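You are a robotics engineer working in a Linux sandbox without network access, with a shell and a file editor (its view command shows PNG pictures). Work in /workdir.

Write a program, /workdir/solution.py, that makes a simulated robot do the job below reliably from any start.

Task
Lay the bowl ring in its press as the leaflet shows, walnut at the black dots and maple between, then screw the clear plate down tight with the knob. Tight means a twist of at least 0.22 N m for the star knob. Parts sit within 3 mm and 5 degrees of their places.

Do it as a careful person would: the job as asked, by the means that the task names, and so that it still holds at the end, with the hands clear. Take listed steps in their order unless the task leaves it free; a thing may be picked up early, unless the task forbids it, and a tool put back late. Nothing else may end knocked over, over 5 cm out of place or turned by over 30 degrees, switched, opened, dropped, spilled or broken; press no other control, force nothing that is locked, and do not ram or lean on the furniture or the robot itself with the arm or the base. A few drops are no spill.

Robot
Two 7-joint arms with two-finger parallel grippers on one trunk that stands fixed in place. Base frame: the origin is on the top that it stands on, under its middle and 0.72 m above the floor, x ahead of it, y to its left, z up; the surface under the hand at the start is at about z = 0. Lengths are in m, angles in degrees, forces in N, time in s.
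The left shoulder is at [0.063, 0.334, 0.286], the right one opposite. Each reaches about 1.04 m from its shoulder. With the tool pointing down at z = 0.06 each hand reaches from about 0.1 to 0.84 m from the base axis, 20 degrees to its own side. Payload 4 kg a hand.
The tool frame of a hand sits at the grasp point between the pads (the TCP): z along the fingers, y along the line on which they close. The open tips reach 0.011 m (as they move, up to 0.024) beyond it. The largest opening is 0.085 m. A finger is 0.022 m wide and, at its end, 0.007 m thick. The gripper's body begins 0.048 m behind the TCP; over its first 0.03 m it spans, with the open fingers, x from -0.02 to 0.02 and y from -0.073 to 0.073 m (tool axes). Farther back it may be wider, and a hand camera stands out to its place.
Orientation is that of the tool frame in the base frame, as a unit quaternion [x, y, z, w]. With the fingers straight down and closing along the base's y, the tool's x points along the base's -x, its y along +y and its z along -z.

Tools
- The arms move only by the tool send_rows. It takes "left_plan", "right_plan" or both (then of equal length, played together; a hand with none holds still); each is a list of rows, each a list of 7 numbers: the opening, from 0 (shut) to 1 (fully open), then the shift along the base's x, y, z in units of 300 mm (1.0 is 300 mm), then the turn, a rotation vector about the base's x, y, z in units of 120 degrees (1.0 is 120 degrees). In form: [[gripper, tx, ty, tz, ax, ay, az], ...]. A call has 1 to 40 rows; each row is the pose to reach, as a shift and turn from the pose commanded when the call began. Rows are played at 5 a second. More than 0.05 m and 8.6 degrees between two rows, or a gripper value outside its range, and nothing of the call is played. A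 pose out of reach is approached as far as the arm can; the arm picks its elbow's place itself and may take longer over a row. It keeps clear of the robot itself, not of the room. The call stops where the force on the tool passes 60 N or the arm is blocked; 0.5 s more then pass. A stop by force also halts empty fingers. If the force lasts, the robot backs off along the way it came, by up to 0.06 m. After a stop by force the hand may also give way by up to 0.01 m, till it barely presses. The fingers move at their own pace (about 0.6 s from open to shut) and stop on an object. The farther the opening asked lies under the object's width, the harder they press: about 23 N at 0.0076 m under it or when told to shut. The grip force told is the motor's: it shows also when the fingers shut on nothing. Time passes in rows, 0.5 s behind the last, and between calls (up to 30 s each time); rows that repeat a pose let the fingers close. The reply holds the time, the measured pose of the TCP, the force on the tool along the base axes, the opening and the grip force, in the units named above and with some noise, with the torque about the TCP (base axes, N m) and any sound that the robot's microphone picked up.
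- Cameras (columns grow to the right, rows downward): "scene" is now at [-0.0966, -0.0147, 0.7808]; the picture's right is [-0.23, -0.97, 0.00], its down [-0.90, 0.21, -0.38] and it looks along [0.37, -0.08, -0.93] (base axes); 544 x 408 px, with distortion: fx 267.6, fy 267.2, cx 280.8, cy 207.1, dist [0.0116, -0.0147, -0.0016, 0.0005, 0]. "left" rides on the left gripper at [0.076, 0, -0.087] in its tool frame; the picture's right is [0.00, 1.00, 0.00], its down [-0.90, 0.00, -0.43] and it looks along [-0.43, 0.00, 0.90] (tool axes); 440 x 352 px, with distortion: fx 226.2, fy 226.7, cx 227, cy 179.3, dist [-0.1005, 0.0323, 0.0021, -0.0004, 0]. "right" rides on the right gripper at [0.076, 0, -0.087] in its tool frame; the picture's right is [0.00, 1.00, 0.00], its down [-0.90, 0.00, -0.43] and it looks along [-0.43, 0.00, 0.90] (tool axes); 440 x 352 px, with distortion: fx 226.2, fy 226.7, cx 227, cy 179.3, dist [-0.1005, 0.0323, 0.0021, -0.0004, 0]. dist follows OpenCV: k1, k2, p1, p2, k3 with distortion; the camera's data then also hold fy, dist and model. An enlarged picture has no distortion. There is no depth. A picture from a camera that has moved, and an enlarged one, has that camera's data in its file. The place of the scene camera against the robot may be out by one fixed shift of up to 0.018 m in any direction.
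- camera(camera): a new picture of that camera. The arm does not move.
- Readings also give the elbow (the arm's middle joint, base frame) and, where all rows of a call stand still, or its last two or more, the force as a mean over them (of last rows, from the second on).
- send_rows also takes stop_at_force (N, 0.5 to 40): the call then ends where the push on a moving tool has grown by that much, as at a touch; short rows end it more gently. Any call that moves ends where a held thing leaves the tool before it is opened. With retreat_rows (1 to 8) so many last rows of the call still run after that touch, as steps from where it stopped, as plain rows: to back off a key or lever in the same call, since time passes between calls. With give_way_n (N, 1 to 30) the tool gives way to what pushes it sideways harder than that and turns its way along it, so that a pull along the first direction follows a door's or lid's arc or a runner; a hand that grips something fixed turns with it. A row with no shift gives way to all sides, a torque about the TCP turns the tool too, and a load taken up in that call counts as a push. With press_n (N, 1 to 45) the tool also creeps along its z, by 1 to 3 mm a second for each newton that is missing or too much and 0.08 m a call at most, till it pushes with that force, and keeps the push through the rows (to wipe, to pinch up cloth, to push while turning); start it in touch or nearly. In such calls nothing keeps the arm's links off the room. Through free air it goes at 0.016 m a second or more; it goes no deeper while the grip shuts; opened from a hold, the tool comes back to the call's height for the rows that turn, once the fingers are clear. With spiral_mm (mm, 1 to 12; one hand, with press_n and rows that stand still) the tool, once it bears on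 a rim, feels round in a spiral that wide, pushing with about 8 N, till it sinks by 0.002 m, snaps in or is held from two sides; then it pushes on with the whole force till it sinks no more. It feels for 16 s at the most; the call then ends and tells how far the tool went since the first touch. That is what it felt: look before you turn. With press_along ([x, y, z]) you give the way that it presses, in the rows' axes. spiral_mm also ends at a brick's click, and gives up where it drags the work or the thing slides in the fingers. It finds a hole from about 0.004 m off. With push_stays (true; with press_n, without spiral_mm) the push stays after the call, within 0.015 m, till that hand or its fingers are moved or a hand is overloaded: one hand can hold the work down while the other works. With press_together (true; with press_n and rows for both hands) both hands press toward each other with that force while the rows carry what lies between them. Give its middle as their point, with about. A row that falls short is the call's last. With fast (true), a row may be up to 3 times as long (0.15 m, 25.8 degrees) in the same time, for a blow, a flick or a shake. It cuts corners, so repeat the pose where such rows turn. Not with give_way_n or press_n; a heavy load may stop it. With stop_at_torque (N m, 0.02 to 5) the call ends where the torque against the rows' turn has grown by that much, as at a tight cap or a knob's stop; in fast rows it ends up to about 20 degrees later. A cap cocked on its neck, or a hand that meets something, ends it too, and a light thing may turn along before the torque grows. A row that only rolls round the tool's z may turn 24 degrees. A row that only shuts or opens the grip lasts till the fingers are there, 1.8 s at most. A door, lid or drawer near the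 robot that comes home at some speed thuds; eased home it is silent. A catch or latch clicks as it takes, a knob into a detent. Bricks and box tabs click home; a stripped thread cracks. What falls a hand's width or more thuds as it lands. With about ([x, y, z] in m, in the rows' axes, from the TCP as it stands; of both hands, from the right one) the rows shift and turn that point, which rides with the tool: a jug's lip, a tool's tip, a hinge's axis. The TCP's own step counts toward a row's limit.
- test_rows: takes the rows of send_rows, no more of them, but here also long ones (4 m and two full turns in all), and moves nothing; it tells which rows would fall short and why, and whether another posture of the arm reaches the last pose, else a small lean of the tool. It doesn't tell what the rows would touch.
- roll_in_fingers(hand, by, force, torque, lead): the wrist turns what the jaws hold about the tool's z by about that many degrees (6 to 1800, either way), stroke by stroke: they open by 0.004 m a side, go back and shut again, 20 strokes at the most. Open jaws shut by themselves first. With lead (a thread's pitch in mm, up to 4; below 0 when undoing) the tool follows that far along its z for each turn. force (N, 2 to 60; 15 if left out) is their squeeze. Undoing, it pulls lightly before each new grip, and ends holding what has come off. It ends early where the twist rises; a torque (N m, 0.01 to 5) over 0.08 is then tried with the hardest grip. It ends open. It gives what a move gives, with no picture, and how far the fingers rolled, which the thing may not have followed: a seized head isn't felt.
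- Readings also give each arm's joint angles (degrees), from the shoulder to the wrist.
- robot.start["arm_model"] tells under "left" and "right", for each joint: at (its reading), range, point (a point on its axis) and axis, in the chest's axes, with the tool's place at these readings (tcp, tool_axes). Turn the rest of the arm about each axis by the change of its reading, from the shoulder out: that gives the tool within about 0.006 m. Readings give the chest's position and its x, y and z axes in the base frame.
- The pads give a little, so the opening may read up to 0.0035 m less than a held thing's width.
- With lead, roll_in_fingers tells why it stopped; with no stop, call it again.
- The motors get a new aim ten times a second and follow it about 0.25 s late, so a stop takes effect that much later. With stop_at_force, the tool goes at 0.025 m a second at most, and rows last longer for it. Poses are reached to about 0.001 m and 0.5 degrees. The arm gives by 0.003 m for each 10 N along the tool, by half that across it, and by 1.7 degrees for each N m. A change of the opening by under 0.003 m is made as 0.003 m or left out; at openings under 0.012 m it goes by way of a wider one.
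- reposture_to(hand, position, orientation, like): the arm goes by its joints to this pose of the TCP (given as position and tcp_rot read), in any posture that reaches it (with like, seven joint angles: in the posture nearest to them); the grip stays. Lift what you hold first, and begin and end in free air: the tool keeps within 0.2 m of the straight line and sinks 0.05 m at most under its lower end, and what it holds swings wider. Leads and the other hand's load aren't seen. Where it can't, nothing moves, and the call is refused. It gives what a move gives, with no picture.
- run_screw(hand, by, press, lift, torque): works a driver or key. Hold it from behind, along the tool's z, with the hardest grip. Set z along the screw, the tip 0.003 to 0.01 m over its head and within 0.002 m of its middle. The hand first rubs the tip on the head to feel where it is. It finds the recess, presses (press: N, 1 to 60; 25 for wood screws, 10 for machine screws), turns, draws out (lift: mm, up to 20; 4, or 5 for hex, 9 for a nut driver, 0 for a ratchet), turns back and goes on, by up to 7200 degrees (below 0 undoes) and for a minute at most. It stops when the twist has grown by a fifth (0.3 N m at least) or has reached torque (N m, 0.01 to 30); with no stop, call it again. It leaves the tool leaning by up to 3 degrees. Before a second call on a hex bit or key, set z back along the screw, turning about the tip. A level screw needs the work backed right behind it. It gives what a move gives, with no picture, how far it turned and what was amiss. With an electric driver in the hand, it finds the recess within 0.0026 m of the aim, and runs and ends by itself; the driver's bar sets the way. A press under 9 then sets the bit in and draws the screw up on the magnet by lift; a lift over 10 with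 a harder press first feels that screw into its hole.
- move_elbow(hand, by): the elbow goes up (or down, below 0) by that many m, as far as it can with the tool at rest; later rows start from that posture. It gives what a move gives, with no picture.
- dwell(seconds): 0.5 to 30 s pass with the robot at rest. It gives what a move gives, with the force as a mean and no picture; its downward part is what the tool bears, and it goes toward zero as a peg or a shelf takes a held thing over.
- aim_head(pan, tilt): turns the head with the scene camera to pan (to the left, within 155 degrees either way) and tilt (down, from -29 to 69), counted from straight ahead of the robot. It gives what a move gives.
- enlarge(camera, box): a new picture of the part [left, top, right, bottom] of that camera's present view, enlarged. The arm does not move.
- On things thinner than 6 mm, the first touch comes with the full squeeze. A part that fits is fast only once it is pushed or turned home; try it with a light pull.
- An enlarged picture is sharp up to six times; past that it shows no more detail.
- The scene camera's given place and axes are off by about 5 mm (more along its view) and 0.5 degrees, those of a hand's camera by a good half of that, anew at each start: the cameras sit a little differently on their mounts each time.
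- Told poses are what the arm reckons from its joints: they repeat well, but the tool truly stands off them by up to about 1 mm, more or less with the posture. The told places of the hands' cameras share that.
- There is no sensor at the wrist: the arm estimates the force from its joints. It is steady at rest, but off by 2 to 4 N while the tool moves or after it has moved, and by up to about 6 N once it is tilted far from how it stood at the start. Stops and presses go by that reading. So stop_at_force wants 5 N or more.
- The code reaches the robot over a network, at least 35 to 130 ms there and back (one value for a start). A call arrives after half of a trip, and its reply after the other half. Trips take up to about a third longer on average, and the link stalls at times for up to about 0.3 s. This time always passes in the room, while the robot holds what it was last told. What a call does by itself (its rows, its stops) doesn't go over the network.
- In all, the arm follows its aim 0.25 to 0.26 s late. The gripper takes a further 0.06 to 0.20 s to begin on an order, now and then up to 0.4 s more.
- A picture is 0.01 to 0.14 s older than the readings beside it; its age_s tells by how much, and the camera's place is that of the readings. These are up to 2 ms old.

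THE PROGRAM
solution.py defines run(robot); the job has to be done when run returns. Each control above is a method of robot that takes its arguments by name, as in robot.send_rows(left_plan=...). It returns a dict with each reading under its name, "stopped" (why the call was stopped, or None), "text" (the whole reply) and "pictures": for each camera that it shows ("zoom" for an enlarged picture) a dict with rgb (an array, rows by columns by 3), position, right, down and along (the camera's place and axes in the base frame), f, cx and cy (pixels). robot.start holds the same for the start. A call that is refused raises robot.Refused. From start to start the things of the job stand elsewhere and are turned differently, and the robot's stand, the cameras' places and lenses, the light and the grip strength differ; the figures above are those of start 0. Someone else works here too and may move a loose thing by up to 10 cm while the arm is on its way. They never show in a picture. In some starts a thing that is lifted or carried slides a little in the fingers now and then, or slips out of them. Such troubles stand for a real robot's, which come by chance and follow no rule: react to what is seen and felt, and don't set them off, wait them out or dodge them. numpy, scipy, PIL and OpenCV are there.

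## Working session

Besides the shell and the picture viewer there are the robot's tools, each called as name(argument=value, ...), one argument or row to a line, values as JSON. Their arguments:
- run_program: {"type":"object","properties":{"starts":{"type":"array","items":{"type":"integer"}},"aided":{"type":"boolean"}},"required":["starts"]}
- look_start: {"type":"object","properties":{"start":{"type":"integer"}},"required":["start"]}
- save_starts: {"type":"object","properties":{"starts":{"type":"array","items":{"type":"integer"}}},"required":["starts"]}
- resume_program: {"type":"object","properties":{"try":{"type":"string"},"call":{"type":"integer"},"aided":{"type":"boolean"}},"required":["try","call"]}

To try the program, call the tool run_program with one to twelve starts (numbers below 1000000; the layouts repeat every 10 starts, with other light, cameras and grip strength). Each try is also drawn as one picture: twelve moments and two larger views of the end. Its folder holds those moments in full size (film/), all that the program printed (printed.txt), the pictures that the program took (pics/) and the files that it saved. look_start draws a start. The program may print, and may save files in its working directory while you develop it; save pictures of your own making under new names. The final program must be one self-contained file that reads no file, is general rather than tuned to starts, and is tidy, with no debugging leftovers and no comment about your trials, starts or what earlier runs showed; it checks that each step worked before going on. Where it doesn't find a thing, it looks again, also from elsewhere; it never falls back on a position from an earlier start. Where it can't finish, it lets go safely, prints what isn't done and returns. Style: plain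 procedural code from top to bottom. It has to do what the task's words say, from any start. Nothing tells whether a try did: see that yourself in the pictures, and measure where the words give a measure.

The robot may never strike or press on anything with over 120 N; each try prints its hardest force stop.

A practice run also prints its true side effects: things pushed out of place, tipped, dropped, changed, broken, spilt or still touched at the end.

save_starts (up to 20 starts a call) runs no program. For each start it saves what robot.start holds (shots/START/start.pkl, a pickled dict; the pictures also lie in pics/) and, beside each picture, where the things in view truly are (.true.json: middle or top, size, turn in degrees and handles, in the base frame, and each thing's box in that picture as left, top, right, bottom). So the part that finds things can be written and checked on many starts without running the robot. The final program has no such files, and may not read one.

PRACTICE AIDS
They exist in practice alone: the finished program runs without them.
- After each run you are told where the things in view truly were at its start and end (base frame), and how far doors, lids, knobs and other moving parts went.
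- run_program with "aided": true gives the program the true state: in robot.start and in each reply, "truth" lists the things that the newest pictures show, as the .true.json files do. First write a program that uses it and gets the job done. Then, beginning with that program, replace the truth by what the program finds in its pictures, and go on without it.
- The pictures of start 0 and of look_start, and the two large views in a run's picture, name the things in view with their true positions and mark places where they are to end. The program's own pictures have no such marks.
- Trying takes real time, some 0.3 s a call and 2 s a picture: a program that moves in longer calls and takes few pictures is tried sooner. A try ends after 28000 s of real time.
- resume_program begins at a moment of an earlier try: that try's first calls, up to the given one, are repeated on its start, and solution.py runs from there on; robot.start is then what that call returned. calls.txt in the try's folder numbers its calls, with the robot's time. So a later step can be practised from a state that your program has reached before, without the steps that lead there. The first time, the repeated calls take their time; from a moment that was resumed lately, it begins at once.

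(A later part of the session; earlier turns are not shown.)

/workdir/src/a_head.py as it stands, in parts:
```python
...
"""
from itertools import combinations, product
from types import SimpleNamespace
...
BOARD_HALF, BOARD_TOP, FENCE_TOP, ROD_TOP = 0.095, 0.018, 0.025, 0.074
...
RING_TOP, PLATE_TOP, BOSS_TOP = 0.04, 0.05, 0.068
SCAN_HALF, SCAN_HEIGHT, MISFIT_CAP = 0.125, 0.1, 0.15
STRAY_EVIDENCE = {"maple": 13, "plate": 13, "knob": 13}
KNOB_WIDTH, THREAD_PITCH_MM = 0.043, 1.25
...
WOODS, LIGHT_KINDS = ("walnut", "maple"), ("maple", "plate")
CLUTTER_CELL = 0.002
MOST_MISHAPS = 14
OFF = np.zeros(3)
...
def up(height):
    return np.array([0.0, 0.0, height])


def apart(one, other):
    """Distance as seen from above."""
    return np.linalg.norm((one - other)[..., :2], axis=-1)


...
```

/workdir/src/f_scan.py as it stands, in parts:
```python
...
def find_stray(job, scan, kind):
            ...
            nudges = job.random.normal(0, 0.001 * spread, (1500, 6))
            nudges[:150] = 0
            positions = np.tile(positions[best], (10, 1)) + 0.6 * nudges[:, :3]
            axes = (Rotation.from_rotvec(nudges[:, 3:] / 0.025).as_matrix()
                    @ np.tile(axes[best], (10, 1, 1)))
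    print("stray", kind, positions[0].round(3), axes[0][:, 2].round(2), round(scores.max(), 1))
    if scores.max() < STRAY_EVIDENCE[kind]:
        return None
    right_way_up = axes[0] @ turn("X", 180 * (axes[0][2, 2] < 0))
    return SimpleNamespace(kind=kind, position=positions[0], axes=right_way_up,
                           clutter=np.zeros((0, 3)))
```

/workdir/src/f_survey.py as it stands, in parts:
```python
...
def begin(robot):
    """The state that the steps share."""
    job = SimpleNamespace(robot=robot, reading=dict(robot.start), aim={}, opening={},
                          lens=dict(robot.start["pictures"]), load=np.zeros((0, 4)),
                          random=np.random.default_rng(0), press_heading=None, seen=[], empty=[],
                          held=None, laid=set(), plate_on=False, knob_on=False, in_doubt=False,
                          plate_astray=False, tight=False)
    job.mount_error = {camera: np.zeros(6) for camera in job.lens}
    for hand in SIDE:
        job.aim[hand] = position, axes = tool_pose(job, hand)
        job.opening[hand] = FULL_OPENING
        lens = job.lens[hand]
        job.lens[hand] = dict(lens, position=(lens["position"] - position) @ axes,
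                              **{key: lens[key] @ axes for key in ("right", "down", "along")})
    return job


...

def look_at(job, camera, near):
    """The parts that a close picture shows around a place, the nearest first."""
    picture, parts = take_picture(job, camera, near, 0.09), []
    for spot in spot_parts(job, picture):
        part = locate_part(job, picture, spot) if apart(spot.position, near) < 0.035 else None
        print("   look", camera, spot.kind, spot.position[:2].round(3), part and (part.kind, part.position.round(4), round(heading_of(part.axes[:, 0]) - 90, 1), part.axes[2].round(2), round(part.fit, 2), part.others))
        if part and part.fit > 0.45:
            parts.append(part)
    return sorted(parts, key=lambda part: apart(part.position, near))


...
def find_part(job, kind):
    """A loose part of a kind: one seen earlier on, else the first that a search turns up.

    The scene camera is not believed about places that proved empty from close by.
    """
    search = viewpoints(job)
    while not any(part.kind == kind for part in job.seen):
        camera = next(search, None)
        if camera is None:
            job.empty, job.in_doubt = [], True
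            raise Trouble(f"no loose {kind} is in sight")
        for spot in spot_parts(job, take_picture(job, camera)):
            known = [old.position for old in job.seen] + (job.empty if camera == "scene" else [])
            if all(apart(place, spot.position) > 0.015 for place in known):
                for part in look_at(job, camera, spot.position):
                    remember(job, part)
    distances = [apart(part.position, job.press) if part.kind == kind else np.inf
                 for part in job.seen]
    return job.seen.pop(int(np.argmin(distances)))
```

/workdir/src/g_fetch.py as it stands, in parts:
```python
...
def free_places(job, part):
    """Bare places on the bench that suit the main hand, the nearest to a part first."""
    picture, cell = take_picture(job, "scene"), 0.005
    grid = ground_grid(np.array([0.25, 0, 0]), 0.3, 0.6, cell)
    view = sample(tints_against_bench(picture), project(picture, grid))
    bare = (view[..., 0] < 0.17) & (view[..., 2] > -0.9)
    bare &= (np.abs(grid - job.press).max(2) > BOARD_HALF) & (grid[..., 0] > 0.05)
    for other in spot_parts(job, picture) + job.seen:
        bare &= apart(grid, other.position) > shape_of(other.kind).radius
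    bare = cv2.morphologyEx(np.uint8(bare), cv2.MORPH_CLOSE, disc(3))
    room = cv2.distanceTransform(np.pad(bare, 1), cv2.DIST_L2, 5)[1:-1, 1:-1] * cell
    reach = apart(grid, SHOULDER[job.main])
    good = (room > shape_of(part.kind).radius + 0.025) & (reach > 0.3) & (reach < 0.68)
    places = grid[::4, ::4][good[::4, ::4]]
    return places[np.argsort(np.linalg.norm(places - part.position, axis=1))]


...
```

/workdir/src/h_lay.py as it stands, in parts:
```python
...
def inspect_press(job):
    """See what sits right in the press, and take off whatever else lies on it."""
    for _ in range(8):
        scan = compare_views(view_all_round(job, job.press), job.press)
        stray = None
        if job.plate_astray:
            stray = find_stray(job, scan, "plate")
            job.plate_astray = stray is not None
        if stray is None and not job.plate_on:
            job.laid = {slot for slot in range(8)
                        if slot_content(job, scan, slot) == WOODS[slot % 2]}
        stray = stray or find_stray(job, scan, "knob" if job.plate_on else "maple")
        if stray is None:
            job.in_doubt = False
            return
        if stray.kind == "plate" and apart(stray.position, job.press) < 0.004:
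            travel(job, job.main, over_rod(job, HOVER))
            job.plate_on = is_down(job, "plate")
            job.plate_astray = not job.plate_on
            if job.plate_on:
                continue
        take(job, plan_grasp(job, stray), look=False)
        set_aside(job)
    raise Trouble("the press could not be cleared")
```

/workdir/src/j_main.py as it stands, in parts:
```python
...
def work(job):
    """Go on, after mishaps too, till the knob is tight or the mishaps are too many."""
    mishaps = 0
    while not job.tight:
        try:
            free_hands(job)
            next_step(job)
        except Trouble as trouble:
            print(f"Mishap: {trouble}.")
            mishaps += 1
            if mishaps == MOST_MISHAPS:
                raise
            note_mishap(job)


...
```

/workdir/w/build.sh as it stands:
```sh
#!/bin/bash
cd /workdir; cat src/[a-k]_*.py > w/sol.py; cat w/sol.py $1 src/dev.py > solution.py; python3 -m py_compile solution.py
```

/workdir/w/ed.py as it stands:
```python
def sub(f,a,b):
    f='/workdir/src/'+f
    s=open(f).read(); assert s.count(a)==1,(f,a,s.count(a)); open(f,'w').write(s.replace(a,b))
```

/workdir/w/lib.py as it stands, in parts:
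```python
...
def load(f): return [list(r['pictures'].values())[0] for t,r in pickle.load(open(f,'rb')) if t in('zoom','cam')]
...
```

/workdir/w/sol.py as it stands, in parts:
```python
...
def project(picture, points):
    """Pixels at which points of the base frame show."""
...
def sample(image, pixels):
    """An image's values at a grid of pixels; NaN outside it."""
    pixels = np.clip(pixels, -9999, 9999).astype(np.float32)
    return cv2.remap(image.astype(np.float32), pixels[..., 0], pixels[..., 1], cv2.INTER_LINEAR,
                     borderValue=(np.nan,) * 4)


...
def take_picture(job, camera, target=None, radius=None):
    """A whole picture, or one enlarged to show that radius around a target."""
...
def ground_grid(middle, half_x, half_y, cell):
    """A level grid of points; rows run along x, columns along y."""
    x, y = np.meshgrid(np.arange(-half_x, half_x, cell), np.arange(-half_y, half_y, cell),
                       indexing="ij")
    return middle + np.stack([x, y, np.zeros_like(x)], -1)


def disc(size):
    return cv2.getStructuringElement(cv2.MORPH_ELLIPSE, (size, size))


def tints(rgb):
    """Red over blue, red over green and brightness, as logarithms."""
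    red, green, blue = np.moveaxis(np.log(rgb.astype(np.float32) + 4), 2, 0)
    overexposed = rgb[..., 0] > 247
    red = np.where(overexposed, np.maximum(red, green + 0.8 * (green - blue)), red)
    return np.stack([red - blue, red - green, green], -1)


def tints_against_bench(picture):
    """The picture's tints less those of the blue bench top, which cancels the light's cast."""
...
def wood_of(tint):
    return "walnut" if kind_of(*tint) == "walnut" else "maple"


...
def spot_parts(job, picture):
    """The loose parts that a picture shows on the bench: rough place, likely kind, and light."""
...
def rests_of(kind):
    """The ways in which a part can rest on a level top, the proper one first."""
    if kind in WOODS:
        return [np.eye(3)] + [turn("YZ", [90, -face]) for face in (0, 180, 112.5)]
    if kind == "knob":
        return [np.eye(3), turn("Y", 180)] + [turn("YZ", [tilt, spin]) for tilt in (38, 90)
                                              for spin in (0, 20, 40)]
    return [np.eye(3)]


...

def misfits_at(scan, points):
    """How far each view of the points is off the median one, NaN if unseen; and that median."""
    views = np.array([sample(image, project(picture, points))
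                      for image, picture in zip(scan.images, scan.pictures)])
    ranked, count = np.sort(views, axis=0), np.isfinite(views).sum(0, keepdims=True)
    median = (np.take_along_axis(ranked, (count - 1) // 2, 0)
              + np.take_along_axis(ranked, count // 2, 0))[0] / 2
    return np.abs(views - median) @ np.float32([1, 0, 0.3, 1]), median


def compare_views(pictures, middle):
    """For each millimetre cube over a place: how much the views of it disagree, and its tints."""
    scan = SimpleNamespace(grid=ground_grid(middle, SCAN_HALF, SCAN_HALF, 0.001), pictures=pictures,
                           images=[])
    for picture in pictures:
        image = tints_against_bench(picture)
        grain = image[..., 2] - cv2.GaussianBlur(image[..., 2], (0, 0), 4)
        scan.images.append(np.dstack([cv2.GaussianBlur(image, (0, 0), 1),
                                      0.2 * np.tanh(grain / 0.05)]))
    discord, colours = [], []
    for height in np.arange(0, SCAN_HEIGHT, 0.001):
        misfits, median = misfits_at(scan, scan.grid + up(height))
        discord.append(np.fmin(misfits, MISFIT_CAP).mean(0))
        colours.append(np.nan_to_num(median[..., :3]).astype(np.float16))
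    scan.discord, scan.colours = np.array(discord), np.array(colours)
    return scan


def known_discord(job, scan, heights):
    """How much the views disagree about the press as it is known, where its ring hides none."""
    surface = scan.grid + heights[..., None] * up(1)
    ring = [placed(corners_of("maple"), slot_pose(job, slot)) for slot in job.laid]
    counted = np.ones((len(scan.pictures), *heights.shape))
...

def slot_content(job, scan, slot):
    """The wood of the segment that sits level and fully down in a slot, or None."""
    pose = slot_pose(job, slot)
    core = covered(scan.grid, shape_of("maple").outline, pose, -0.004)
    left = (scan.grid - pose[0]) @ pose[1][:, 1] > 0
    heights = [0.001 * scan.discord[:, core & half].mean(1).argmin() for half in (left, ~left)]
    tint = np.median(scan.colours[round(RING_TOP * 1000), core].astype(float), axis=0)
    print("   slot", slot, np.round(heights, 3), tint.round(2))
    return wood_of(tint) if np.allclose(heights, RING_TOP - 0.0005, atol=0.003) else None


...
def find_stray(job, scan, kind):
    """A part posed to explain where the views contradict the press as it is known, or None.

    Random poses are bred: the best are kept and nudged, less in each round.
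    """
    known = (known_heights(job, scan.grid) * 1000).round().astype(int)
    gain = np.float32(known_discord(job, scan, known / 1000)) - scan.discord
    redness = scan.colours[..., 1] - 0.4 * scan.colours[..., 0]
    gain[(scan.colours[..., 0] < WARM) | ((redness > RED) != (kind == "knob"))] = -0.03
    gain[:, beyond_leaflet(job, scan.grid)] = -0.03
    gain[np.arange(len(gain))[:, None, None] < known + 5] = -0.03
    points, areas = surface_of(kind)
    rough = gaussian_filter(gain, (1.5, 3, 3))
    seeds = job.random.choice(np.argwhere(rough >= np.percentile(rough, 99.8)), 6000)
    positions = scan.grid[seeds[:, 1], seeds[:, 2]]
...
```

View /workdir/w/a.png

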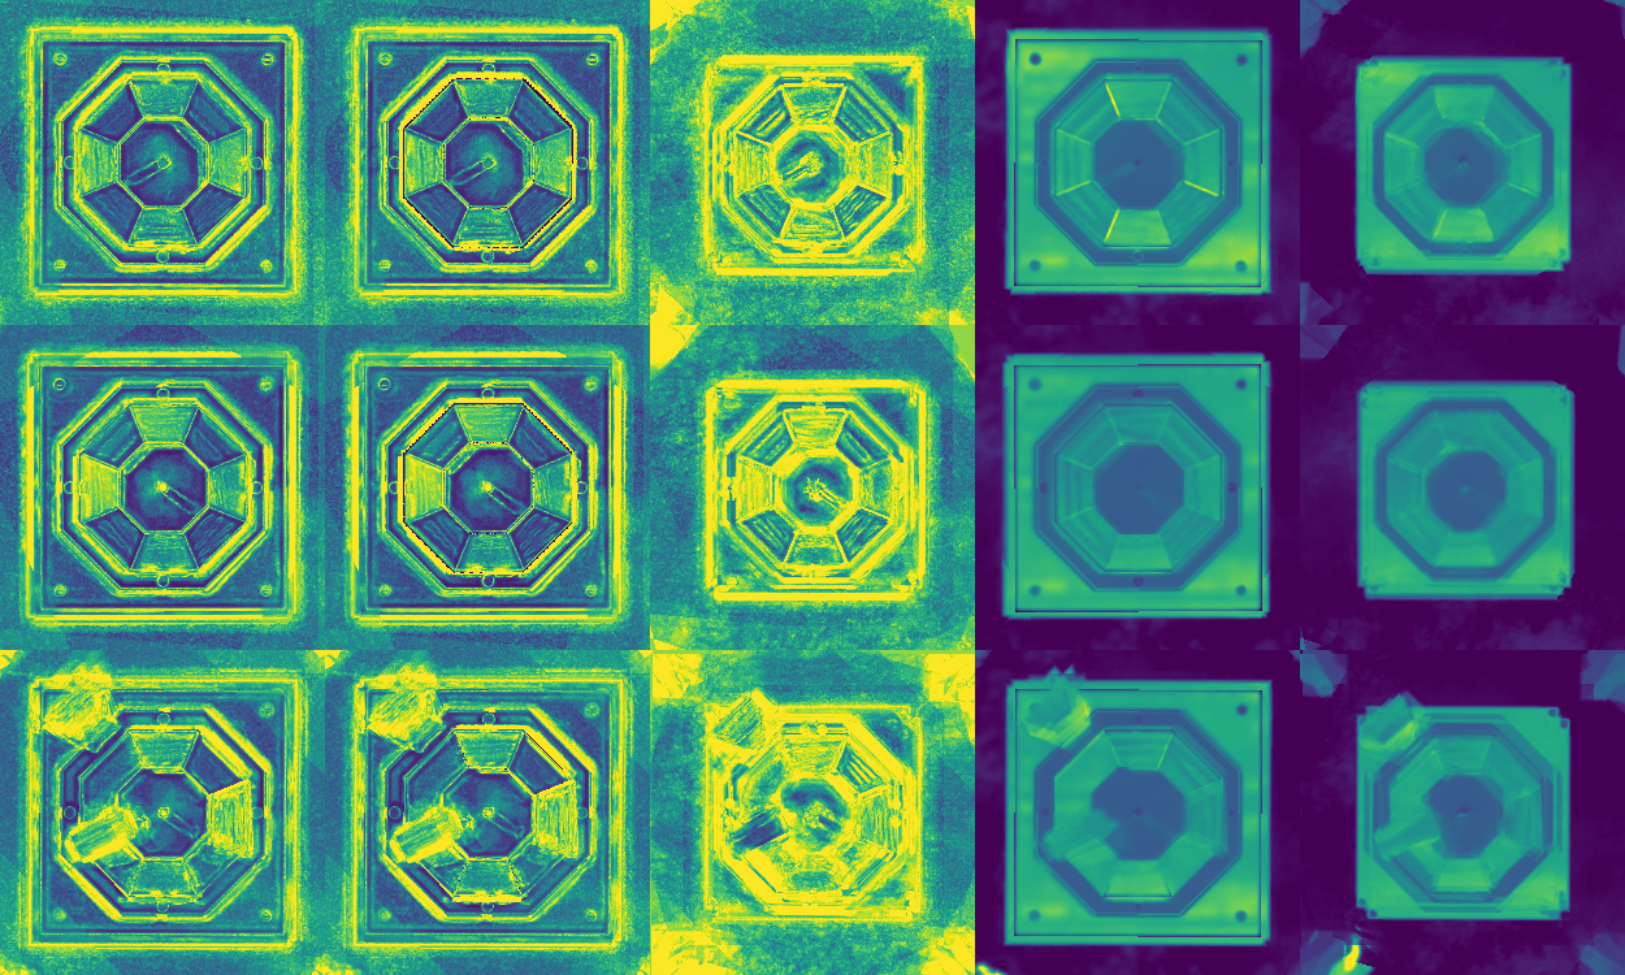

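```bash
cd /workdir; python3 - <<'EOF'
import sys; sys.path.insert(0,'w')
from ed import sub
s=open('src/f_scan.py').read()
a=s.index('def misfits_at'); b=s.index('def slot_content')
s=s[:a]+'''def compare_views(pictures, middle):
    """For each millimetre cube over a place: how much the views of it disagree, and its tints."""
    grid = ground_grid(middle, SCAN_HALF, SCAN_HALF, 0.001)
    images = []
    for picture in pictures:
        image = tints_against_bench(picture)
        grain = image[..., 2] - cv2.GaussianBlur(image[..., 2], (0, 0), 4)
        images.append(np.dstack([cv2.GaussianBlur(image, (0, 0), 1), 0.2 * np.tanh(grain / 0.05)]))
    discord, colours = [], []
    for height in np.arange(0, SCAN_HEIGHT, 0.001):
        views = np.array([sample(image, project(picture, grid + up(height)))
                          for image, picture in zip(images, pictures)])
        ranked, count = np.sort(views, axis=0), np.isfinite(views).sum(0, keepdims=True)
        median = (np.take_along_axis(ranked, (count - 1) // 2, 0)
                  + np.take_along_axis(ranked, count // 2, 0))[0] / 2
        misfit = np.abs(views - median) @ np.float32([1, 0, 0.3, 1])
        discord.append(np.fmin(misfit, 0.15).mean(0))
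        colours.append(np.nan_to_num(median[..., :3]).astype(np.float16))
    return SimpleNamespace(grid=grid, discord=np.array(discord), colours=np.array(colours))


'''+s[b:]
open('src/f_scan.py','w').write(s)
sub('f_scan.py','    gain = np.float32(known_discord(job, scan, known / 1000)) - scan.discord','''    unexplained = gaussian_filter(np.take_along_axis(scan.discord, known[None], 0)[0], BLUR)
    gain = cv2.morphologyEx(unexplained, cv2.MORPH_OPEN, disc(OPEN)) - scan.discord''')
sub('a_head.py','SCAN_HALF, SCAN_HEIGHT, MISFIT_CAP = 0.125, 0.1, 0.15','SCAN_HALF, SCAN_HEIGHT = 0.125, 0.1\nBLUR, OPEN = 1, 11')
EOF
w/build.sh src/x0.py
cat > w/t16.py <<'EOF'
import sys,pickle,glob,io,contextlib; sys.path.insert(0,'w')
import sol
from sol import *
sol.STRAY_EVIDENCE['maple']=-99
for f in sys.argv[1:] or sorted(glob.glob('w/scans/*.pkl')):
    found,pics,leaf=pickle.load(open(f,'rb'))
    job=SimpleNamespace(press=np.array([*found[:2],0]),press_heading=found[2],laid=set(),plate_on=False,random=np.random.default_rng(0),leaflet=leaf)
    scan=compare_views(pics,job.press)
    with contextlib.redirect_stdout(io.StringIO()): job.laid={k for k in range(8) if slot_content(job,scan,k)}
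    print(f,job.laid); D=scan.discord
    for sol.BLUR,sol.OPEN in ((1,9),(1,13),(2,13),(2,17)):
        scan.discord=D.copy(); print(sol.BLUR,sol.OPEN,end=': ')
        for it in range(3 if '014' in f else 1):
            s=find_stray(job,scan,'maple')
            scan.discord[:,apart(scan.grid,s.position)<0.033]=0.15
EOF
time python3 w/t16.py w/scans/014* w/scans/017_start5_{45,66,189}.pkl w/scans/024*
```

```text
w/scans/014_start4_135.pkl {0, 3, 4}
1 9: stray maple [0.225 0.11  0.036] [0.9  0.43 0.03] 63.8
stray maple [0.14  0.092 0.031] [-0.27 -0.24  0.93] 22.2
stray maple [0.217 0.199 0.031] [ 0.16  0.08 -0.98] 16.1
1 13: stray maple [0.225 0.11  0.036] [-0.89 -0.46  0.03] 57.7
stray maple [0.14  0.092 0.031] [-0.23 -0.23  0.95] 17.0
stray maple [0.219 0.199 0.031] [-0.15  0.01  0.99] 7.7
2 13: stray maple [0.224 0.11  0.036] [-0.88 -0.47  0.02] 62.3
stray maple [0.141 0.092 0.032] [ 0.3   0.27 -0.92] 23.2
stray maple [0.218 0.198 0.031] [-0.16 -0.02  0.99] 14.2
2 17: stray maple [0.225 0.11  0.036] [0.9  0.44 0.02] 58.5
stray maple [0.14  0.092 0.032] [ 0.29  0.29 -0.91] 16.7
stray maple [0.219 0.198 0.032] [-0.14 -0.02  0.99] 10.2
w/scans/017_start5_45.pkl set()
1 9: stray maple [0.356 0.032 0.01 ] [-0.  0. -1.] 8.8
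1 13: stray maple [0.357 0.031 0.01 ] [-0.   -0.01  1.  ] 3.9
2 13: stray maple [0.356 0.03  0.01 ] [-0.01  0.01  1.  ] 7.8
2 17: stray maple [0.357 0.028 0.01 ] [ 0.01 -0.01 -1.  ] 3.2
w/scans/017_start5_66.pkl set()
1 9: stray maple [0.346 0.031 0.01 ] [-0.02  0.02  1.  ] 3.3
1 13: stray maple [0.348 0.028 0.012] [ 0.01 -0.01 -1.  ] -2.5
2 13: stray maple [0.345 0.032 0.01 ] [-0.01  0.    1.  ] 5.9
2 17: stray maple [0.345 0.031 0.01 ] [0.   0.01 1.  ] 1.3
w/scans/017_start5_189.pkl {0, 2, 4}
1 9: stray maple [0.34  0.021 0.012] [ 0.   -0.01  1.  ] -0.5
1 13: stray maple [0.341 0.021 0.012] [-0.  0. -1.] -5.8
2 13: stray maple [0.341 0.023 0.012] [-0.01  0.   -1.  ] -1.0
2 17: stray maple [0.341 0.023 0.012] [-0. -0. -1.] -4.3
w/scans/024_start0_220.pkl {0, 1, 2, 3, 4, 5, 6, 7}
1 9: stray maple [ 0.155 -0.093  0.038] [ 0.69 -0.72 -0.03] -1.8
1 13: stray maple [ 0.155 -0.094  0.042] [-0.99  0.17  0.  ] -17.1
2 13: stray maple [ 0.154 -0.094  0.042] [ 0.98 -0.22  0.  ] -10.9
2 17: stray maple [ 0.154 -0.093  0.041] [ 0.97 -0.23 -0.  ] -16.1
w/scans/024_start0_240.pkl {0, 1, 2, 3, 4, 5, 6, 7}
1 9: stray maple [ 0.154 -0.093  0.042] [ 0.28 -0.96 -0.  ] -10.5
1 13: stray maple [ 0.154 -0.067  0.057] [-0.95  0.3  -0.  ] -18.5
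2 13: stray maple [ 0.155 -0.08   0.042] [-1.   -0.08 -0.01] -18.2
2 17: stray maple [ 0.159 -0.06   0.047] [-0.92 -0.39  0.  ] -19.1
w/scans/024_start1_255.pkl {0, 1, 2, 3, 4, 5, 6, 7}
1 9: stray maple [0.254 0.206 0.042] [-0.96  0.28  0.01] -12.9
1 13: stray maple [0.224 0.203 0.048] [-0.98  0.18 -0.  ] -18.5
2 13: stray maple [0.243 0.205 0.042] [-0.03  1.   -0.  ] -17.5
2 17: stray maple [0.22  0.207 0.047] [-0.91 -0.4  -0.  ] -18.5
real	1m1.303s
user	1m17.282s
sys	0m3.463s
```

```bash
cd /workdir; python3 - <<'EOF'
import sys; sys.path.insert(0,'w')
from ed import sub
sub('a_head.py','\nBLUR, OPEN = 1, 11','')
sub('a_head.py','STRAY_EVIDENCE = {"maple": 13, "plate": 13, "knob": 13}','STRAY_EVIDENCE = {"maple": 0, "plate": 0, "knob": 0}')
sub('a_head.py','MOST_MISHAPS = 14','MISHAPS_PER_STEP = 10')
sub('f_scan.py','[0], BLUR)','[0], 2)')
sub('f_scan.py','disc(OPEN)','disc(13)')
sub('f_scan.py','''    right_way_up = ''','''    if kind in WOODS:
        top = (z[best[0]].clip(0, len(gain) - 1), x[best[0]], y[best[0]])
        kind = wood_of(np.median(scan.colours[top][facing[best[0]] > 1].astype(float), axis=0))
    right_way_up = ''')
sub('h_lay.py','''        stray = stray or find_stray(job, scan, "knob" if job.plate_on else "maple")
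''','''        if stray is None and (job.plate_on or len(job.laid) < 8):
            stray = find_stray(job, scan, "knob" if job.plate_on else "maple")
''')
sub('g_fetch.py','''    picture, cell = take_picture(job, "scene"), 0.005
    grid = ground_grid(np.array([0.25, 0, 0]), 0.3, 0.6, cell)
    view = sample(tints_against_bench(picture), project(picture, grid))
    bare = (view[..., 0] < 0.17) & (view[..., 2] > -0.9)
    bare &= (np.abs(grid - job.press).max(2) > BOARD_HALF) & (grid[..., 0] > 0.05)
    for other in spot_parts(job, picture) + job.seen:
''','''    spots, grid = scan_bench(job, "scene"), job.bench
    bare = job.bare & (np.abs(grid - job.press).max(2) > BOARD_HALF) & (grid[..., 0] > 0.05)
    for other in spots + job.seen:
''')
sub('g_fetch.py','[1:-1, 1:-1] * cell','[1:-1, 1:-1] * BENCH_CELL')
sub('a_head.py','CLUTTER_CELL = 0.002','CLUTTER_CELL, BENCH_CELL = 0.002, 0.005')
sub('f_survey.py','''    job.mount_error = {''','''    job.bench, job.bare = ground_grid(np.array([0.25, 0, 0]), 0.3, 0.6, BENCH_CELL), False
    job.mount_error = {''')
sub('f_survey.py','''def look_at(''','''def scan_bench(job, camera):
    """Spot the loose parts in a whole picture, and note where the blue top shows bare."""
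    picture = take_picture(job, camera)
    if camera == "scene":
        view = sample(tints_against_bench(picture), project(picture, job.bench))
        job.bare |= (view[..., 0] < 0.17) & (view[..., 2] > -0.9)
    return spot_parts(job, picture)


def look_at(''')
sub('f_survey.py','for spot in spot_parts(job, take_picture(job, camera)):','for spot in scan_bench(job, camera):')
sub('j_main.py','''    """Go on, after mishaps too, till the knob is tight or the mishaps are too many."""
    mishaps = 0
''','''    """Go on, after mishaps too, till the knob is tight or one step has failed too often."""
    mishaps = Counter()
''')
sub('j_main.py','''            mishaps += 1
            if mishaps == MOST_MISHAPS:
''','''            progress = len(job.laid) + job.plate_on + job.knob_on
            mishaps[progress] += 1
            if mishaps[progress] == MISHAPS_PER_STEP:
''')
sub('a_head.py','from itertools','from collections import Counter\nfrom itertools')
EOF
w/build.sh src/x0.py; python3 w/t16.py w/scans/014* 2>&1 | head -5
```

```text
w/scans/014_start4_135.pkl {0, 3, 4}
1 9: stray maple [0.225 0.11  0.036] [0.9  0.44 0.  ] 62.5
stray maple [0.141 0.092 0.032] [-0.31 -0.26  0.91] 23.0
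stray maple [0.218 0.199 0.031] [ 0.17  0.06 -0.98] 14.3
1 13: stray maple [0.225 0.11  0.036] [ 0.89  0.45 -0.02] 62.5
```

run_program(
  starts=[2,3,6,8],
)

```text
start 2: the program ran to its end; ended at 1069 s after 519 calls; force stops 0; side effects: none; picture: runs/025_start2/film.png
truly, at the start (base frame, m): walnut segment middle [0.483, 0.088, 0.011], turned -104.0 degrees; walnut segment middle [0.1, -0.238, 0.011], turned 102.0 degrees; maple segment middle [0.271, 0.056, 0.011], turned -138.0 degrees; walnut segment middle [0.107, -0.156, 0.011], turned 178.0 degrees; maple segment middle [0.412, -0.322, 0.011], turned 45.0 degrees; walnut segment middle [0.388, -0.226, 0.011], turned -17.0 degrees; maple segment middle [0.423, 0.006, 0.011], turned -104.0 degrees; press plate middle [0.239, 0.202, 0.014], turned -95.0 degrees; star knob middle [0.178, -0.378, 0.012], turned -98.0 degrees; bowl ring leaflet middle [0.563, -0.321, 0.133], turned -90.0 degrees
truly, at the end (base frame, m): walnut segment middle [0.26, -0.251, 0.029], turned 180.0 degrees; maple segment middle [0.295, -0.236, 0.029], turned -135.0 degrees; walnut segment middle [0.21, -0.2, 0.029], turned 90.0 degrees; maple segment middle [0.224, -0.165, 0.029], turned 45.0 degrees; walnut segment middle [0.259, -0.15, 0.029], turned 0.0 degrees; maple segment middle [0.296, -0.165, 0.029], turned -45.0 degrees; walnut segment middle [0.31, -0.2, 0.029], turned -90.0 degrees; maple segment middle [0.225, -0.236, 0.029], turned 135.0 degrees; press plate middle [0.26, -0.201, 0.054], turned -93.0 degrees; star knob middle [0.26, -0.2, 0.086], turned -11.0 degrees
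so far: 1
   #497 enlarge 
   #498 repos 1021.4s l [0.2424, -0.2102, 0.1846] [-0.3, -1.7, 0.0] 0.0851 0.0 [70, 40, 0, 69, 0, 69, -101] stops so far: 1
   #499 enlarge 
   #500 repos 1024.0s l [0.2425, -0.1895, 0.1855] [-1.3, -1.6, -0.5] 0.0851 0.0 [69, 38, -1, 74, 1, 67, -66] stops so far: 1
   #501 enlarge 
   #502 repos 1028.0s l [0.2599, -0.18, 0.1849] [-0.4, -2.4, 1.4] 0.0851 0.0 [67, 38, -1, 75, 1, 67, -4] stops so far: 1
   #503 enlarge 
   #504 repos 1032.0s l [0.2765, -0.1901, 0.1849] [0.1, -1.5, -1.0] 0.0851 0.0 [66, 40, 0, 71, 0, 68, 57] stops so far: 1
   #505 enlarge 
   #506 repos 1035.7s l [0.2772, -0.2096, 0.1857] [-0.8, -1.0, -0.4] 0.0851 0.1 [66, 42, -3, 66, 2, 71, 115] stops so far: 1
   #507 enlarge 
stray knob [ 0.258 -0.199  0.089] [-0.02  0.16  0.99] 10.1
grasp knob left 0 [-0.96 -0.29  0.02] 0.043 False 0.0 4.7
   #508 send_ 1042.0s l [0.2771, -0.2096, 0.1855] [-0.8, -1.0, -0.3] 0.0564 0.0 [66, 42, -3, 66, 2, 71, 115] stops so far: 1
   #509 repos 1048.4s l [0.2602, -0.1978, 0.1745] [0.5, -1.1, 0.8] 0.0564 0.0 [68, 40, 0, 71, -1, 67, 5] stops so far: 1
   #510 send_ 1049.3s l [0.2588, -0.198, 0.1543] [-0.5, -2.5, -1.5] 0.0564 0.1 [68, 41, 0, 73, -1, 64, 5] stops so far: 1
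   #511 send_ 1051.9s l [0.2582, -0.198, 0.104] [-1.0, -2.8, 1.5] 0.0564 0.0 [67, 45, 0, 77, -1, 57, 5] stops so far: 1
   #512 send_ 1053.5s l [0.2598, -0.1976, 0.1049] [2.8, -3.0, 1.0] 0.0432 27.8 [68, 45, 0, 77, -1, 57, 5] stops so far: 1
   #513 send_ 1054.5s l [0.2598, -0.1977, 0.1053] [8.3, -18.4, -29.1] 0.0428 27.7 [68, 45, 0, 76, 0, 59, 4] stops so far: 1
   #514 camera 
   set aside at [ 0.11  -0.18   0.017] [0. 0. 1.]
   #515 repos 1057.0s l [0.2119, -0.1942, 0.125] [-1.0, -2.2, 2.0] 0.0124 0.2 [70, 42, -1, 77, -2, 61, -10] stops so far: 1 stopped (left hand): the held thing left the tool; the commanded pose is now the measured one
Mishap: stopped (left hand): the held thing left the tool; the commanded pose is now the measured one.
Giving up: the knob is not tight.
   #516 send_ 1058.5s l [0.2135, -0.194, 0.1244] [0.2, -1.9, 2.2] 0.0244 0.0 [70, 43, -1, 77, -2, 61, -10] stops so far: 1
   #517 repos 1060.4s l [0.2221, -0.0755, 0.2245] [1.2, -3.1, 0.9] 0.0244 0.0 [73, 21, 7, 95, -3, 63, -9] stops so far: 1
   #518 repos 1063.8s l [0.3006, 0.4121, 0.2925] [-1.1, -2.0, -0.8] 0.0244 0.1 [15, -7, 30, 115, 4, 71, 0] stops so far: 1
   #519 repos 1069.0s l [0.0599, 0.693, 0.2677] [-0.1, -2.9, -0.7] 0.0244 0.0 [-85, 9, 5, 103, 0, 66, 1] stops so far: 1
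real 1053

start 3: the program ran to its end; ended at 972 s after 647 calls; force stops 0; side effects: none; picture: runs/025_start3/film.png
truly, at the start (base frame, m): walnut segment middle [0.283, 0.318, 0.011], turned -71.0 degrees; maple segment middle [0.277, 0.007, 0.011], turned -18.0 degrees; walnut segment middle [0.178, 0.036, 0.011], turned 130.0 degrees; walnut segment middle [0.173, 0.32, 0.011], turned 163.0 degrees; maple segment middle [0.294, 0.111, 0.011], turned 67.0 degrees; walnut segment middle [0.228, -0.112, 0.011], turned 66.0 degrees; maple segment middle [-0.033, 0.258, 0.011], turned -25.0 degrees; press plate middle [0.109, 0.56, 0.014], turned -72.0 degrees; star knob middle [-0.045, 0.123, 0.012], turned -134.0 degrees; long walnut strip middle [0.42, 0.7, 0.011], turned -22.0 degrees; bowl ring leaflet middle [0.467, 0.174, 0.133], turned -81.0 degrees
truly, at the end (base frame, m): walnut segment middle [0.16, 0.25, 0.029], turned 0.0 degrees; maple segment middle [0.19, 0.04, 0.011], turned -14.0 degrees; walnut segment middle [0.211, 0.199, 0.029], turned -90.0 degrees; walnut segment middle [0.111, 0.202, 0.029], turned 90.0 degrees; maple segment middle [0.196, 0.236, 0.029], turned -45.0 degrees; walnut segment middle [0.161, 0.15, 0.029], turned 180.0 degrees; maple segment middle [0.31, -0.08, 0.011], turned -65.0 degrees; press plate middle [0.109, 0.56, 0.014], turned -72.0 degrees; star knob middle [-0.045, 0.123, 0.012], turned -134.0 degrees; long walnut strip middle [0.42, 0.7, 0.011], turned -22.0 degrees
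497, 0.0397, 0.0338] [-0.2, 1.8, 1.4] 0.0281 37.7 [76, 35, 0, 118, 0, 25, 90] stopped in row 2 (right hand): the force on the tool changed by as much as was asked; the commanded pose now lies on the row's line, as far along as the tool got
   #630 send_ 940.6s r [0.1497, 0.0398, 0.0337] [0.0, 2.2, 0.5] 0.0396 0.0 [76, 35, 0, 118, 0, 25, 90]
   #631 send_ 942.3s r [0.1498, 0.0396, 0.1254] [-0.1, 1.3, -0.4] 0.0396 0.1 [75, 24, 0, 114, 0, 41, 89]
grasp maple right 0 [0.24 0.97 0.  ] 0.028 False 0.0 4.1
   #632 send_ 943.5s r [0.1499, 0.0398, 0.1248] [0.0, 1.3, -0.3] 0.0396 0.0 [75, 24, 0, 114, 0, 41, 89]
   #633 repos 944.5s r [0.1499, 0.0399, 0.1249] [0.0, 1.3, -0.3] 0.0396 0.0 [75, 24, 0, 114, 0, 41, 89]
   #634 enlarge 
   look right maple [0.151 0.042] ('maple', array([0.1503, 0.0406, 0.011 ]), np.float64(-14.1), array([0., 0., 1.]), np.float64(0.76), [('maple', 0.4)])
   #635 send_ 946.3s r [0.1499, 0.0402, 0.0597] [0.2, 1.7, 0.0] 0.0396 0.1 [75, 32, -1, 117, 1, 30, 88]
   #636 send_ 948.0s r [0.1502, 0.0408, 0.0339] [0.7, 2.1, 0.7] 0.0396 0.1 [75, 35, -1, 118, 1, 25, 87]
   #637 send_ 949.6s r [0.1501, 0.0409, 0.034] [0.8, 2.3, 1.0] 0.0281 38.0 [75, 35, -1, 118, 1, 25, 87]
   #638 send_ 951.2s r [0.1502, 0.0403, 0.1323] [0.1, 2.2, -0.4] 0.0281 37.5 [73, 23, -3, 113, 2, 43, 87]
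   #639 camera 
   set aside at [0.19  0.04  0.011] [0. 0. 1.]
   #640 repos 953.1s r [0.1897, 0.0399, 0.1319] [-0.9, 1.9, 0.1] 0.0281 37.6 [72, 24, 2, 111, -1, 44, 96]
   #641 send_ 954.5s r [0.1896, 0.0397, 0.0534] [-0.8, 1.9, 0.2] 0.0281 38.0 [71, 33, 0, 116, 0, 30, 96]
   #642 send_ 956.3s r [0.1897, 0.0403, 0.0336] [0.1, 2.0, 0.9] 0.0281 37.9 [70, 36, 0, 116, 0, 27, 95] stopped in row 2 (right hand): the force on the tool changed by as much as was asked; the commanded pose now lies on the row's line, as far along as the tool got
   #643 send_ 957.9s r [0.1898, 0.0403, 0.0336] [0.4, 2.2, 0.1] 0.0396 0.1 [70, 36, 0, 116, 0, 27, 95]
   #644 send_ 959.5s r [0.1906, 0.0402, 0.1254] [1.3, 1.7, -2.3] 0.0396 0.0 [69, 25, 0, 112, 0, 42, 94]
Mishap: no good grip on the maple was found.
Giving up: 3 segments are not laid; the plate is not on; the knob is not tight.
   #645 repos 962.0s r [0.1651, -0.1796, 0.1907] [0.9, 1.5, -0.4] 0.0396 0.1 [90, -10, 30, 138, 6, 50, 63]
   #646 repos 966.9s r [0.115, -0.5358, 0.2644] [0.9, 2.5, -0.6] 0.0396 0.1 [0, -24, 51, 125, 19, 71, 30]
   #647 repos 971.6s r [0.0601, -0.6924, 0.2677] [0.3, 2.9, -0.3] 0.0396 0.1 [-85, 9, 4, 103, 0, 67, 1]
real 1004

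start 6: the program ran to its end; ended at 835 s after 322 calls; force stops 0; side effects: none; picture: runs/025_start6/film.png
truly, at the start (base frame, m): walnut segment middle [0.06, 0.241, 0.011], turned -172.0 degrees; maple segment middle [0.374, 0.056, 0.011], turned -83.0 degrees; walnut segment middle [0.091, -0.071, 0.011], turned 4.0 degrees; maple segment middle [0.436, 0.247, 0.011], turned 79.0 degrees; walnut segment middle [0.352, 0.404, 0.011], turned 45.0 degrees; maple segment middle [0.177, -0.159, 0.011], turned -79.0 degrees; walnut segment middle [0.396, 0.145, 0.011], turned 92.0 degrees; maple segment middle [0.386, 0.334, 0.011], turned -145.0 degrees; press plate middle [0.194, 0.606, 0.014], turned -71.0 degrees; star knob middle [0.254, 0.047, 0.012], turned 135.0 degrees; bowl ring leaflet middle [0.605, 0.059, 0.133], turned -86.0 degrees; long walnut strip middle [0.52, 0.7, 0.011], turned -22.0 degrees
truly, at the end (base frame, m): walnut segment middle [0.261, 0.25, 0.029], turned 0.0 degrees; maple segment middle [0.225, 0.235, 0.029], turned 45.0 degrees; walnut segment middle [0.261, 0.15, 0.029], turned -180.0 degrees; maple segment middle [0.296, 0.235, 0.029], turned -45.0 degrees; walnut segment middle [0.21, 0.199, 0.029], turned 90.0 degrees; maple segment middle [0.296, 0.165, 0.029], turned -135.0 degrees; walnut segment middle [0.31, 0.201, 0.029], turned -90.0 degrees; maple segment middle [0.226, 0.164, 0.029], turned 135.0 degrees; press plate middle [0.26, 0.201, 0.054], turned 97.0 degrees; star knob middle [0.26, 0.2, 0.079], turned 136.0 degrees
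01 send_ 635.9s r [0.261, 0.1994, 0.1251] [0.0, 2.0, -1.3] 0.0637 0.1 [96, 53, 57, 77, -44, 72, -108]
   #302 repos 638.9s r [0.2891, 0.1272, 0.2431] [0.0, 0.3, -1.7] 0.0637 0.1 [81, 32, 31, 78, -17, 74, -63]
   #303 repos 649.9s r [0.2609, 0.1996, 0.1253] [0.7, -0.3, -0.8] 0.0637 0.1 [68, 44, 0, 75, 0, 60, 140]
   #304 enlarge 
   gap knob [-0.0003  0.0006  0.0036] 19.6 0.69
   #305 send_ 651.7s r [0.2605, 0.1992, 0.1036] [0.9, 1.8, -0.5] 0.0637 0.0 [68, 45, 0, 76, 0, 57, 140]
   #306 roll_ 718.3s r [0.2602, 0.1999, 0.1007] [0.2, -0.2, -0.4] 0.0614 0.1 [86, 48, 33, 77, -28, 61, -149] fingers rolled: 1030.0 strokes: 6 [0.03, 0.22, -0.01]
   #307 roll_ 779.5s r [0.2602, 0.2001, 0.099] [0.2, 0.8, -0.5] 0.0614 0.1 [87, 48, 34, 78, -29, 61, -169] fingers rolled: 740.0 strokes: 5 [-0.03, 0.09, -0.02]
   #308 roll_ 801.2s r [0.2601, 0.1999, 0.0986] [0.9, 0.6, -1.1] 0.0611 0.1 [64, 46, -8, 76, 6, 57, -28] fingers rolled: 8.0 strokes: 2 stopped: the twist at the wrist rose to the torque asked for [-0.11, 0.03, 0.11]
   #309 send_ 802.7s r [0.2602, 0.1997, 0.125] [-0.3, 0.1, -0.9] 0.0643 0.1 [64, 44, -8, 74, 6, 61, -27]
   #310 send_ 803.9s r [0.2602, 0.1997, 0.125] [-0.2, -0.1, -1.0] 0.0643 0.0 [64, 44, -8, 74, 6, 61, -27]
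   #311 repos 813.1s r [0.261, 0.1994, 0.1251] [0.6, 0.7, -0.3] 0.0643 0.0 [68, 44, -1, 75, 1, 60, 140]
   #312 enlarge 
   gap knob [-0.0003  0.0005 -0.0022] 31.1 0.71
   #313 send_ 815.1s r [0.261, 0.1996, 0.098] [0.8, -0.3, 1.1] 0.0643 0.0 [68, 46, -1, 77, 1, 57, 139]
   #314 send_ 816.3s r [0.2611, 0.1993, 0.0986] [-0.8, -0.1, 0.2] 0.0643 0.1 [70, 45, 2, 77, -2, 57, 130]
   #315 send_ 817.8s r [0.2605, 0.2001, 0.0989] [-1.6, 1.9, 1.1] 0.0416 32.4 [70, 45, 2, 77, -2, 57, 130]
   #316 send_ 820.4s r [0.2615, 0.1996, 0.0985] [-0.3, 2.1, -0.6] 0.0422 33.1 [75, 45, 12, 77, -10, 57, 97]
   twist 0.64
   #317 send_ 821.9s r [0.2614, 0.1996, 0.0985] [0.0, 0.6, -0.2] 0.0634 0.0 [75, 46, 12, 77, -11, 57, 96]
   #318 send_ 822.9s r [0.2614, 0.1989, 0.1248] [0.3, 1.0, -1.0] 0.0634 0.1 [75, 43, 12, 76, -10, 60, 96]
   #319 enlarge 
   gap knob [ 0.0002  0.0006 -0.0026] 15.5 0.69
The ring is laid and the plate is screwed down tight.
   #320 repos 828.4s r [0.3169, -0.1652, 0.1489] [0.8, 0.7, -0.1] 0.0634 0.1 [15, 14, -20, 124, 7, 41, 10]
   #321 repos 832.4s r [0.0889, -0.5144, 0.2031] [1.7, 0.0, -0.3] 0.0634 0.0 [-56, -10, 21, 136, 4, 53, 22]
   #322 repos 834.6s r [0.0596, -0.6924, 0.2675] [0.0, 2.1, 0.9] 0.0634 0.1 [-88, 10, 2, 103, 0, 67, 0]
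real 850

start 8: the program ran to its end; ended at 790 s after 244 calls; force stops 0; side effects: none; picture: runs/025_start8/film.png
truly, at the start (base frame, m): walnut segment middle [0.445, 0.016, 0.011], turned 159.0 degrees; walnut segment middle [0.202, -0.386, 0.011], turned -110.0 degrees; maple segment middle [0.339, 0.158, 0.011], turned 85.0 degrees; walnut segment middle [0.394, -0.183, 0.011], turned 67.0 degrees; maple segment middle [0.255, -0.595, 0.011], turned -19.0 degrees; maple segment middle [0.131, -0.042, 0.011], turned -145.0 degrees; press plate middle [0.207, 0.212, 0.014], turned -104.0 degrees; star knob middle [0.323, -0.356, 0.012], turned -157.0 degrees; bowl ring leaflet middle [0.556, -0.362, 0.133], turned -84.0 degrees; long maple strip middle [0.51, -0.7, 0.011], turned 18.0 degrees
truly, at the end (base frame, m): walnut segment middle [0.445, 0.016, 0.011], turned 159.0 degrees; maple segment middle [0.105, -0.44, 0.011], turned -83.0 degrees; walnut segment middle [0.202, -0.386, 0.011], turned -110.0 degrees; maple segment middle [0.339, 0.158, 0.011], turned 85.0 degrees; walnut segment middle [0.394, -0.183, 0.011], turned 67.0 degrees; maple segment middle [0.255, -0.595, 0.011], turned -19.0 degrees; walnut segment middle [0.192, -0.46, 0.011], turned -163.0 degrees; maple segment middle [0.131, -0.042, 0.011], turned -145.0 degrees; press plate middle [0.207, 0.212, 0.014], turned -104.0 degrees; star knob middle [0.323, -0.356, 0.012], turned -157.0 degrees
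 #209 enlarge 
   #210 repos 685.9s l [0.274, -0.1841, 0.1701] [-0.4, -0.2, -1.0] 0.0853 0.0 [65, 40, -3, 74, 2, 65, 110]
   #211 enlarge 
   #212 repos 691.3s l [0.2636, -0.1738, 0.1698] [-0.8, -1.4, -0.7] 0.0853 0.1 [67, 38, 0, 77, 0, 64, 21]
   #213 enlarge 
   #214 repos 696.7s l [0.2537, -0.1838, 0.1703] [0.2, -0.4, -1.4] 0.0853 0.0 [69, 38, 1, 76, 0, 64, -68]
   #215 enlarge 
   #216 repos 702.0s l [0.2642, -0.1943, 0.17] [-0.9, -0.7, -0.3] 0.0853 0.1 [69, 40, 1, 72, 0, 66, -158]
   #217 enlarge 
Mishap: the dots of the press are not in sight.
   #218 repos 704.3s l [0.2592, -0.1923, 0.1702] [0.3, -1.4, -0.9] 0.0853 0.0 [68, 40, -1, 73, 1, 66, -130]
   #219 enlarge 
   #220 repos 709.7s l [0.2553, -0.1791, 0.1699] [-0.3, -0.8, 0.3] 0.0853 0.1 [68, 38, -1, 77, 1, 64, -40]
   #221 enlarge 
   #222 repos 715.1s l [0.2693, -0.1751, 0.1697] [0.1, -0.6, -0.8] 0.0853 0.1 [68, 38, 1, 76, 0, 64, 53]
   #223 enlarge 
   #224 repos 720.4s l [0.2732, -0.1892, 0.1702] [-0.7, -1.1, -0.8] 0.0853 0.1 [66, 40, -2, 73, 2, 66, 140]
   #225 enlarge 
   #226 repos 736.3s l [0.2644, -0.1939, 0.1697] [-0.1, -2.5, -1.1] 0.0853 0.1 [69, 40, 1, 73, 0, 66, -158]
   #227 enlarge 
   #228 repos 741.6s l [0.2539, -0.1836, 0.17] [-1.2, -0.7, 0.1] 0.0853 0.0 [68, 38, 0, 76, 0, 64, -69]
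   #229 enlarge 
   #230 repos 747.0s l [0.2637, -0.1745, 0.1698] [-0.1, -1.3, 0.6] 0.0853 0.1 [66, 38, -1, 77, 1, 64, 20]
   #231 enlarge 
   #232 repos 752.3s l [0.2743, -0.184, 0.1698] [-1.3, -1.5, -0.6] 0.0853 0.1 [65, 40, -3, 74, 2, 65, 110]
   #233 enlarge 
   #234 repos 763.7s l [0.2555, -0.1892, 0.1698] [0.7, -0.7, -1.2] 0.0853 0.1 [69, 39, 0, 74, 0, 65, -98]
   #235 enlarge 
   #236 repos 769.1s l [0.2592, -0.1753, 0.1704] [0.1, -0.5, -0.3] 0.0853 0.0 [67, 38, -1, 77, 1, 64, -9]
   #237 enlarge 
   #238 repos 774.6s l [0.2728, -0.1788, 0.1698] [-0.7, -0.2, 0.3] 0.0853 0.0 [67, 39, 1, 75, -1, 65, 83]
   #239 enlarge 
   #240 repos 779.4s l [0.269, -0.1925, 0.1697] [-0.6, -0.6, 0.8] 0.0853 0.0 [57, 42, -20, 72, 14, 67, 161]
   #241 enlarge 
Mishap: the dots of the press are not in sight.
Giving up: 8 segments are not laid; the plate is not on; the knob is not tight.
   #242 repos 782.2s l [0.4177, 0.0007, 0.2729] [-0.6, -1.9, -0.3] 0.0853 0.0 [33, 26, -14, 79, 6, 75, 123]
   #243 repos 786.4s l [0.2251, 0.3889, 0.2969] [1.3, -2.2, -0.1] 0.0853 0.0 [-42, -18, -14, 122, -4, 75, 57]
   #244 repos 789.9s l [0.0599, 0.6928, 0.2679] [-0.5, -1.7, -0.5] 0.0853 0.2 [-85, 9, 6, 103, -1, 67, 1]
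real 612
```

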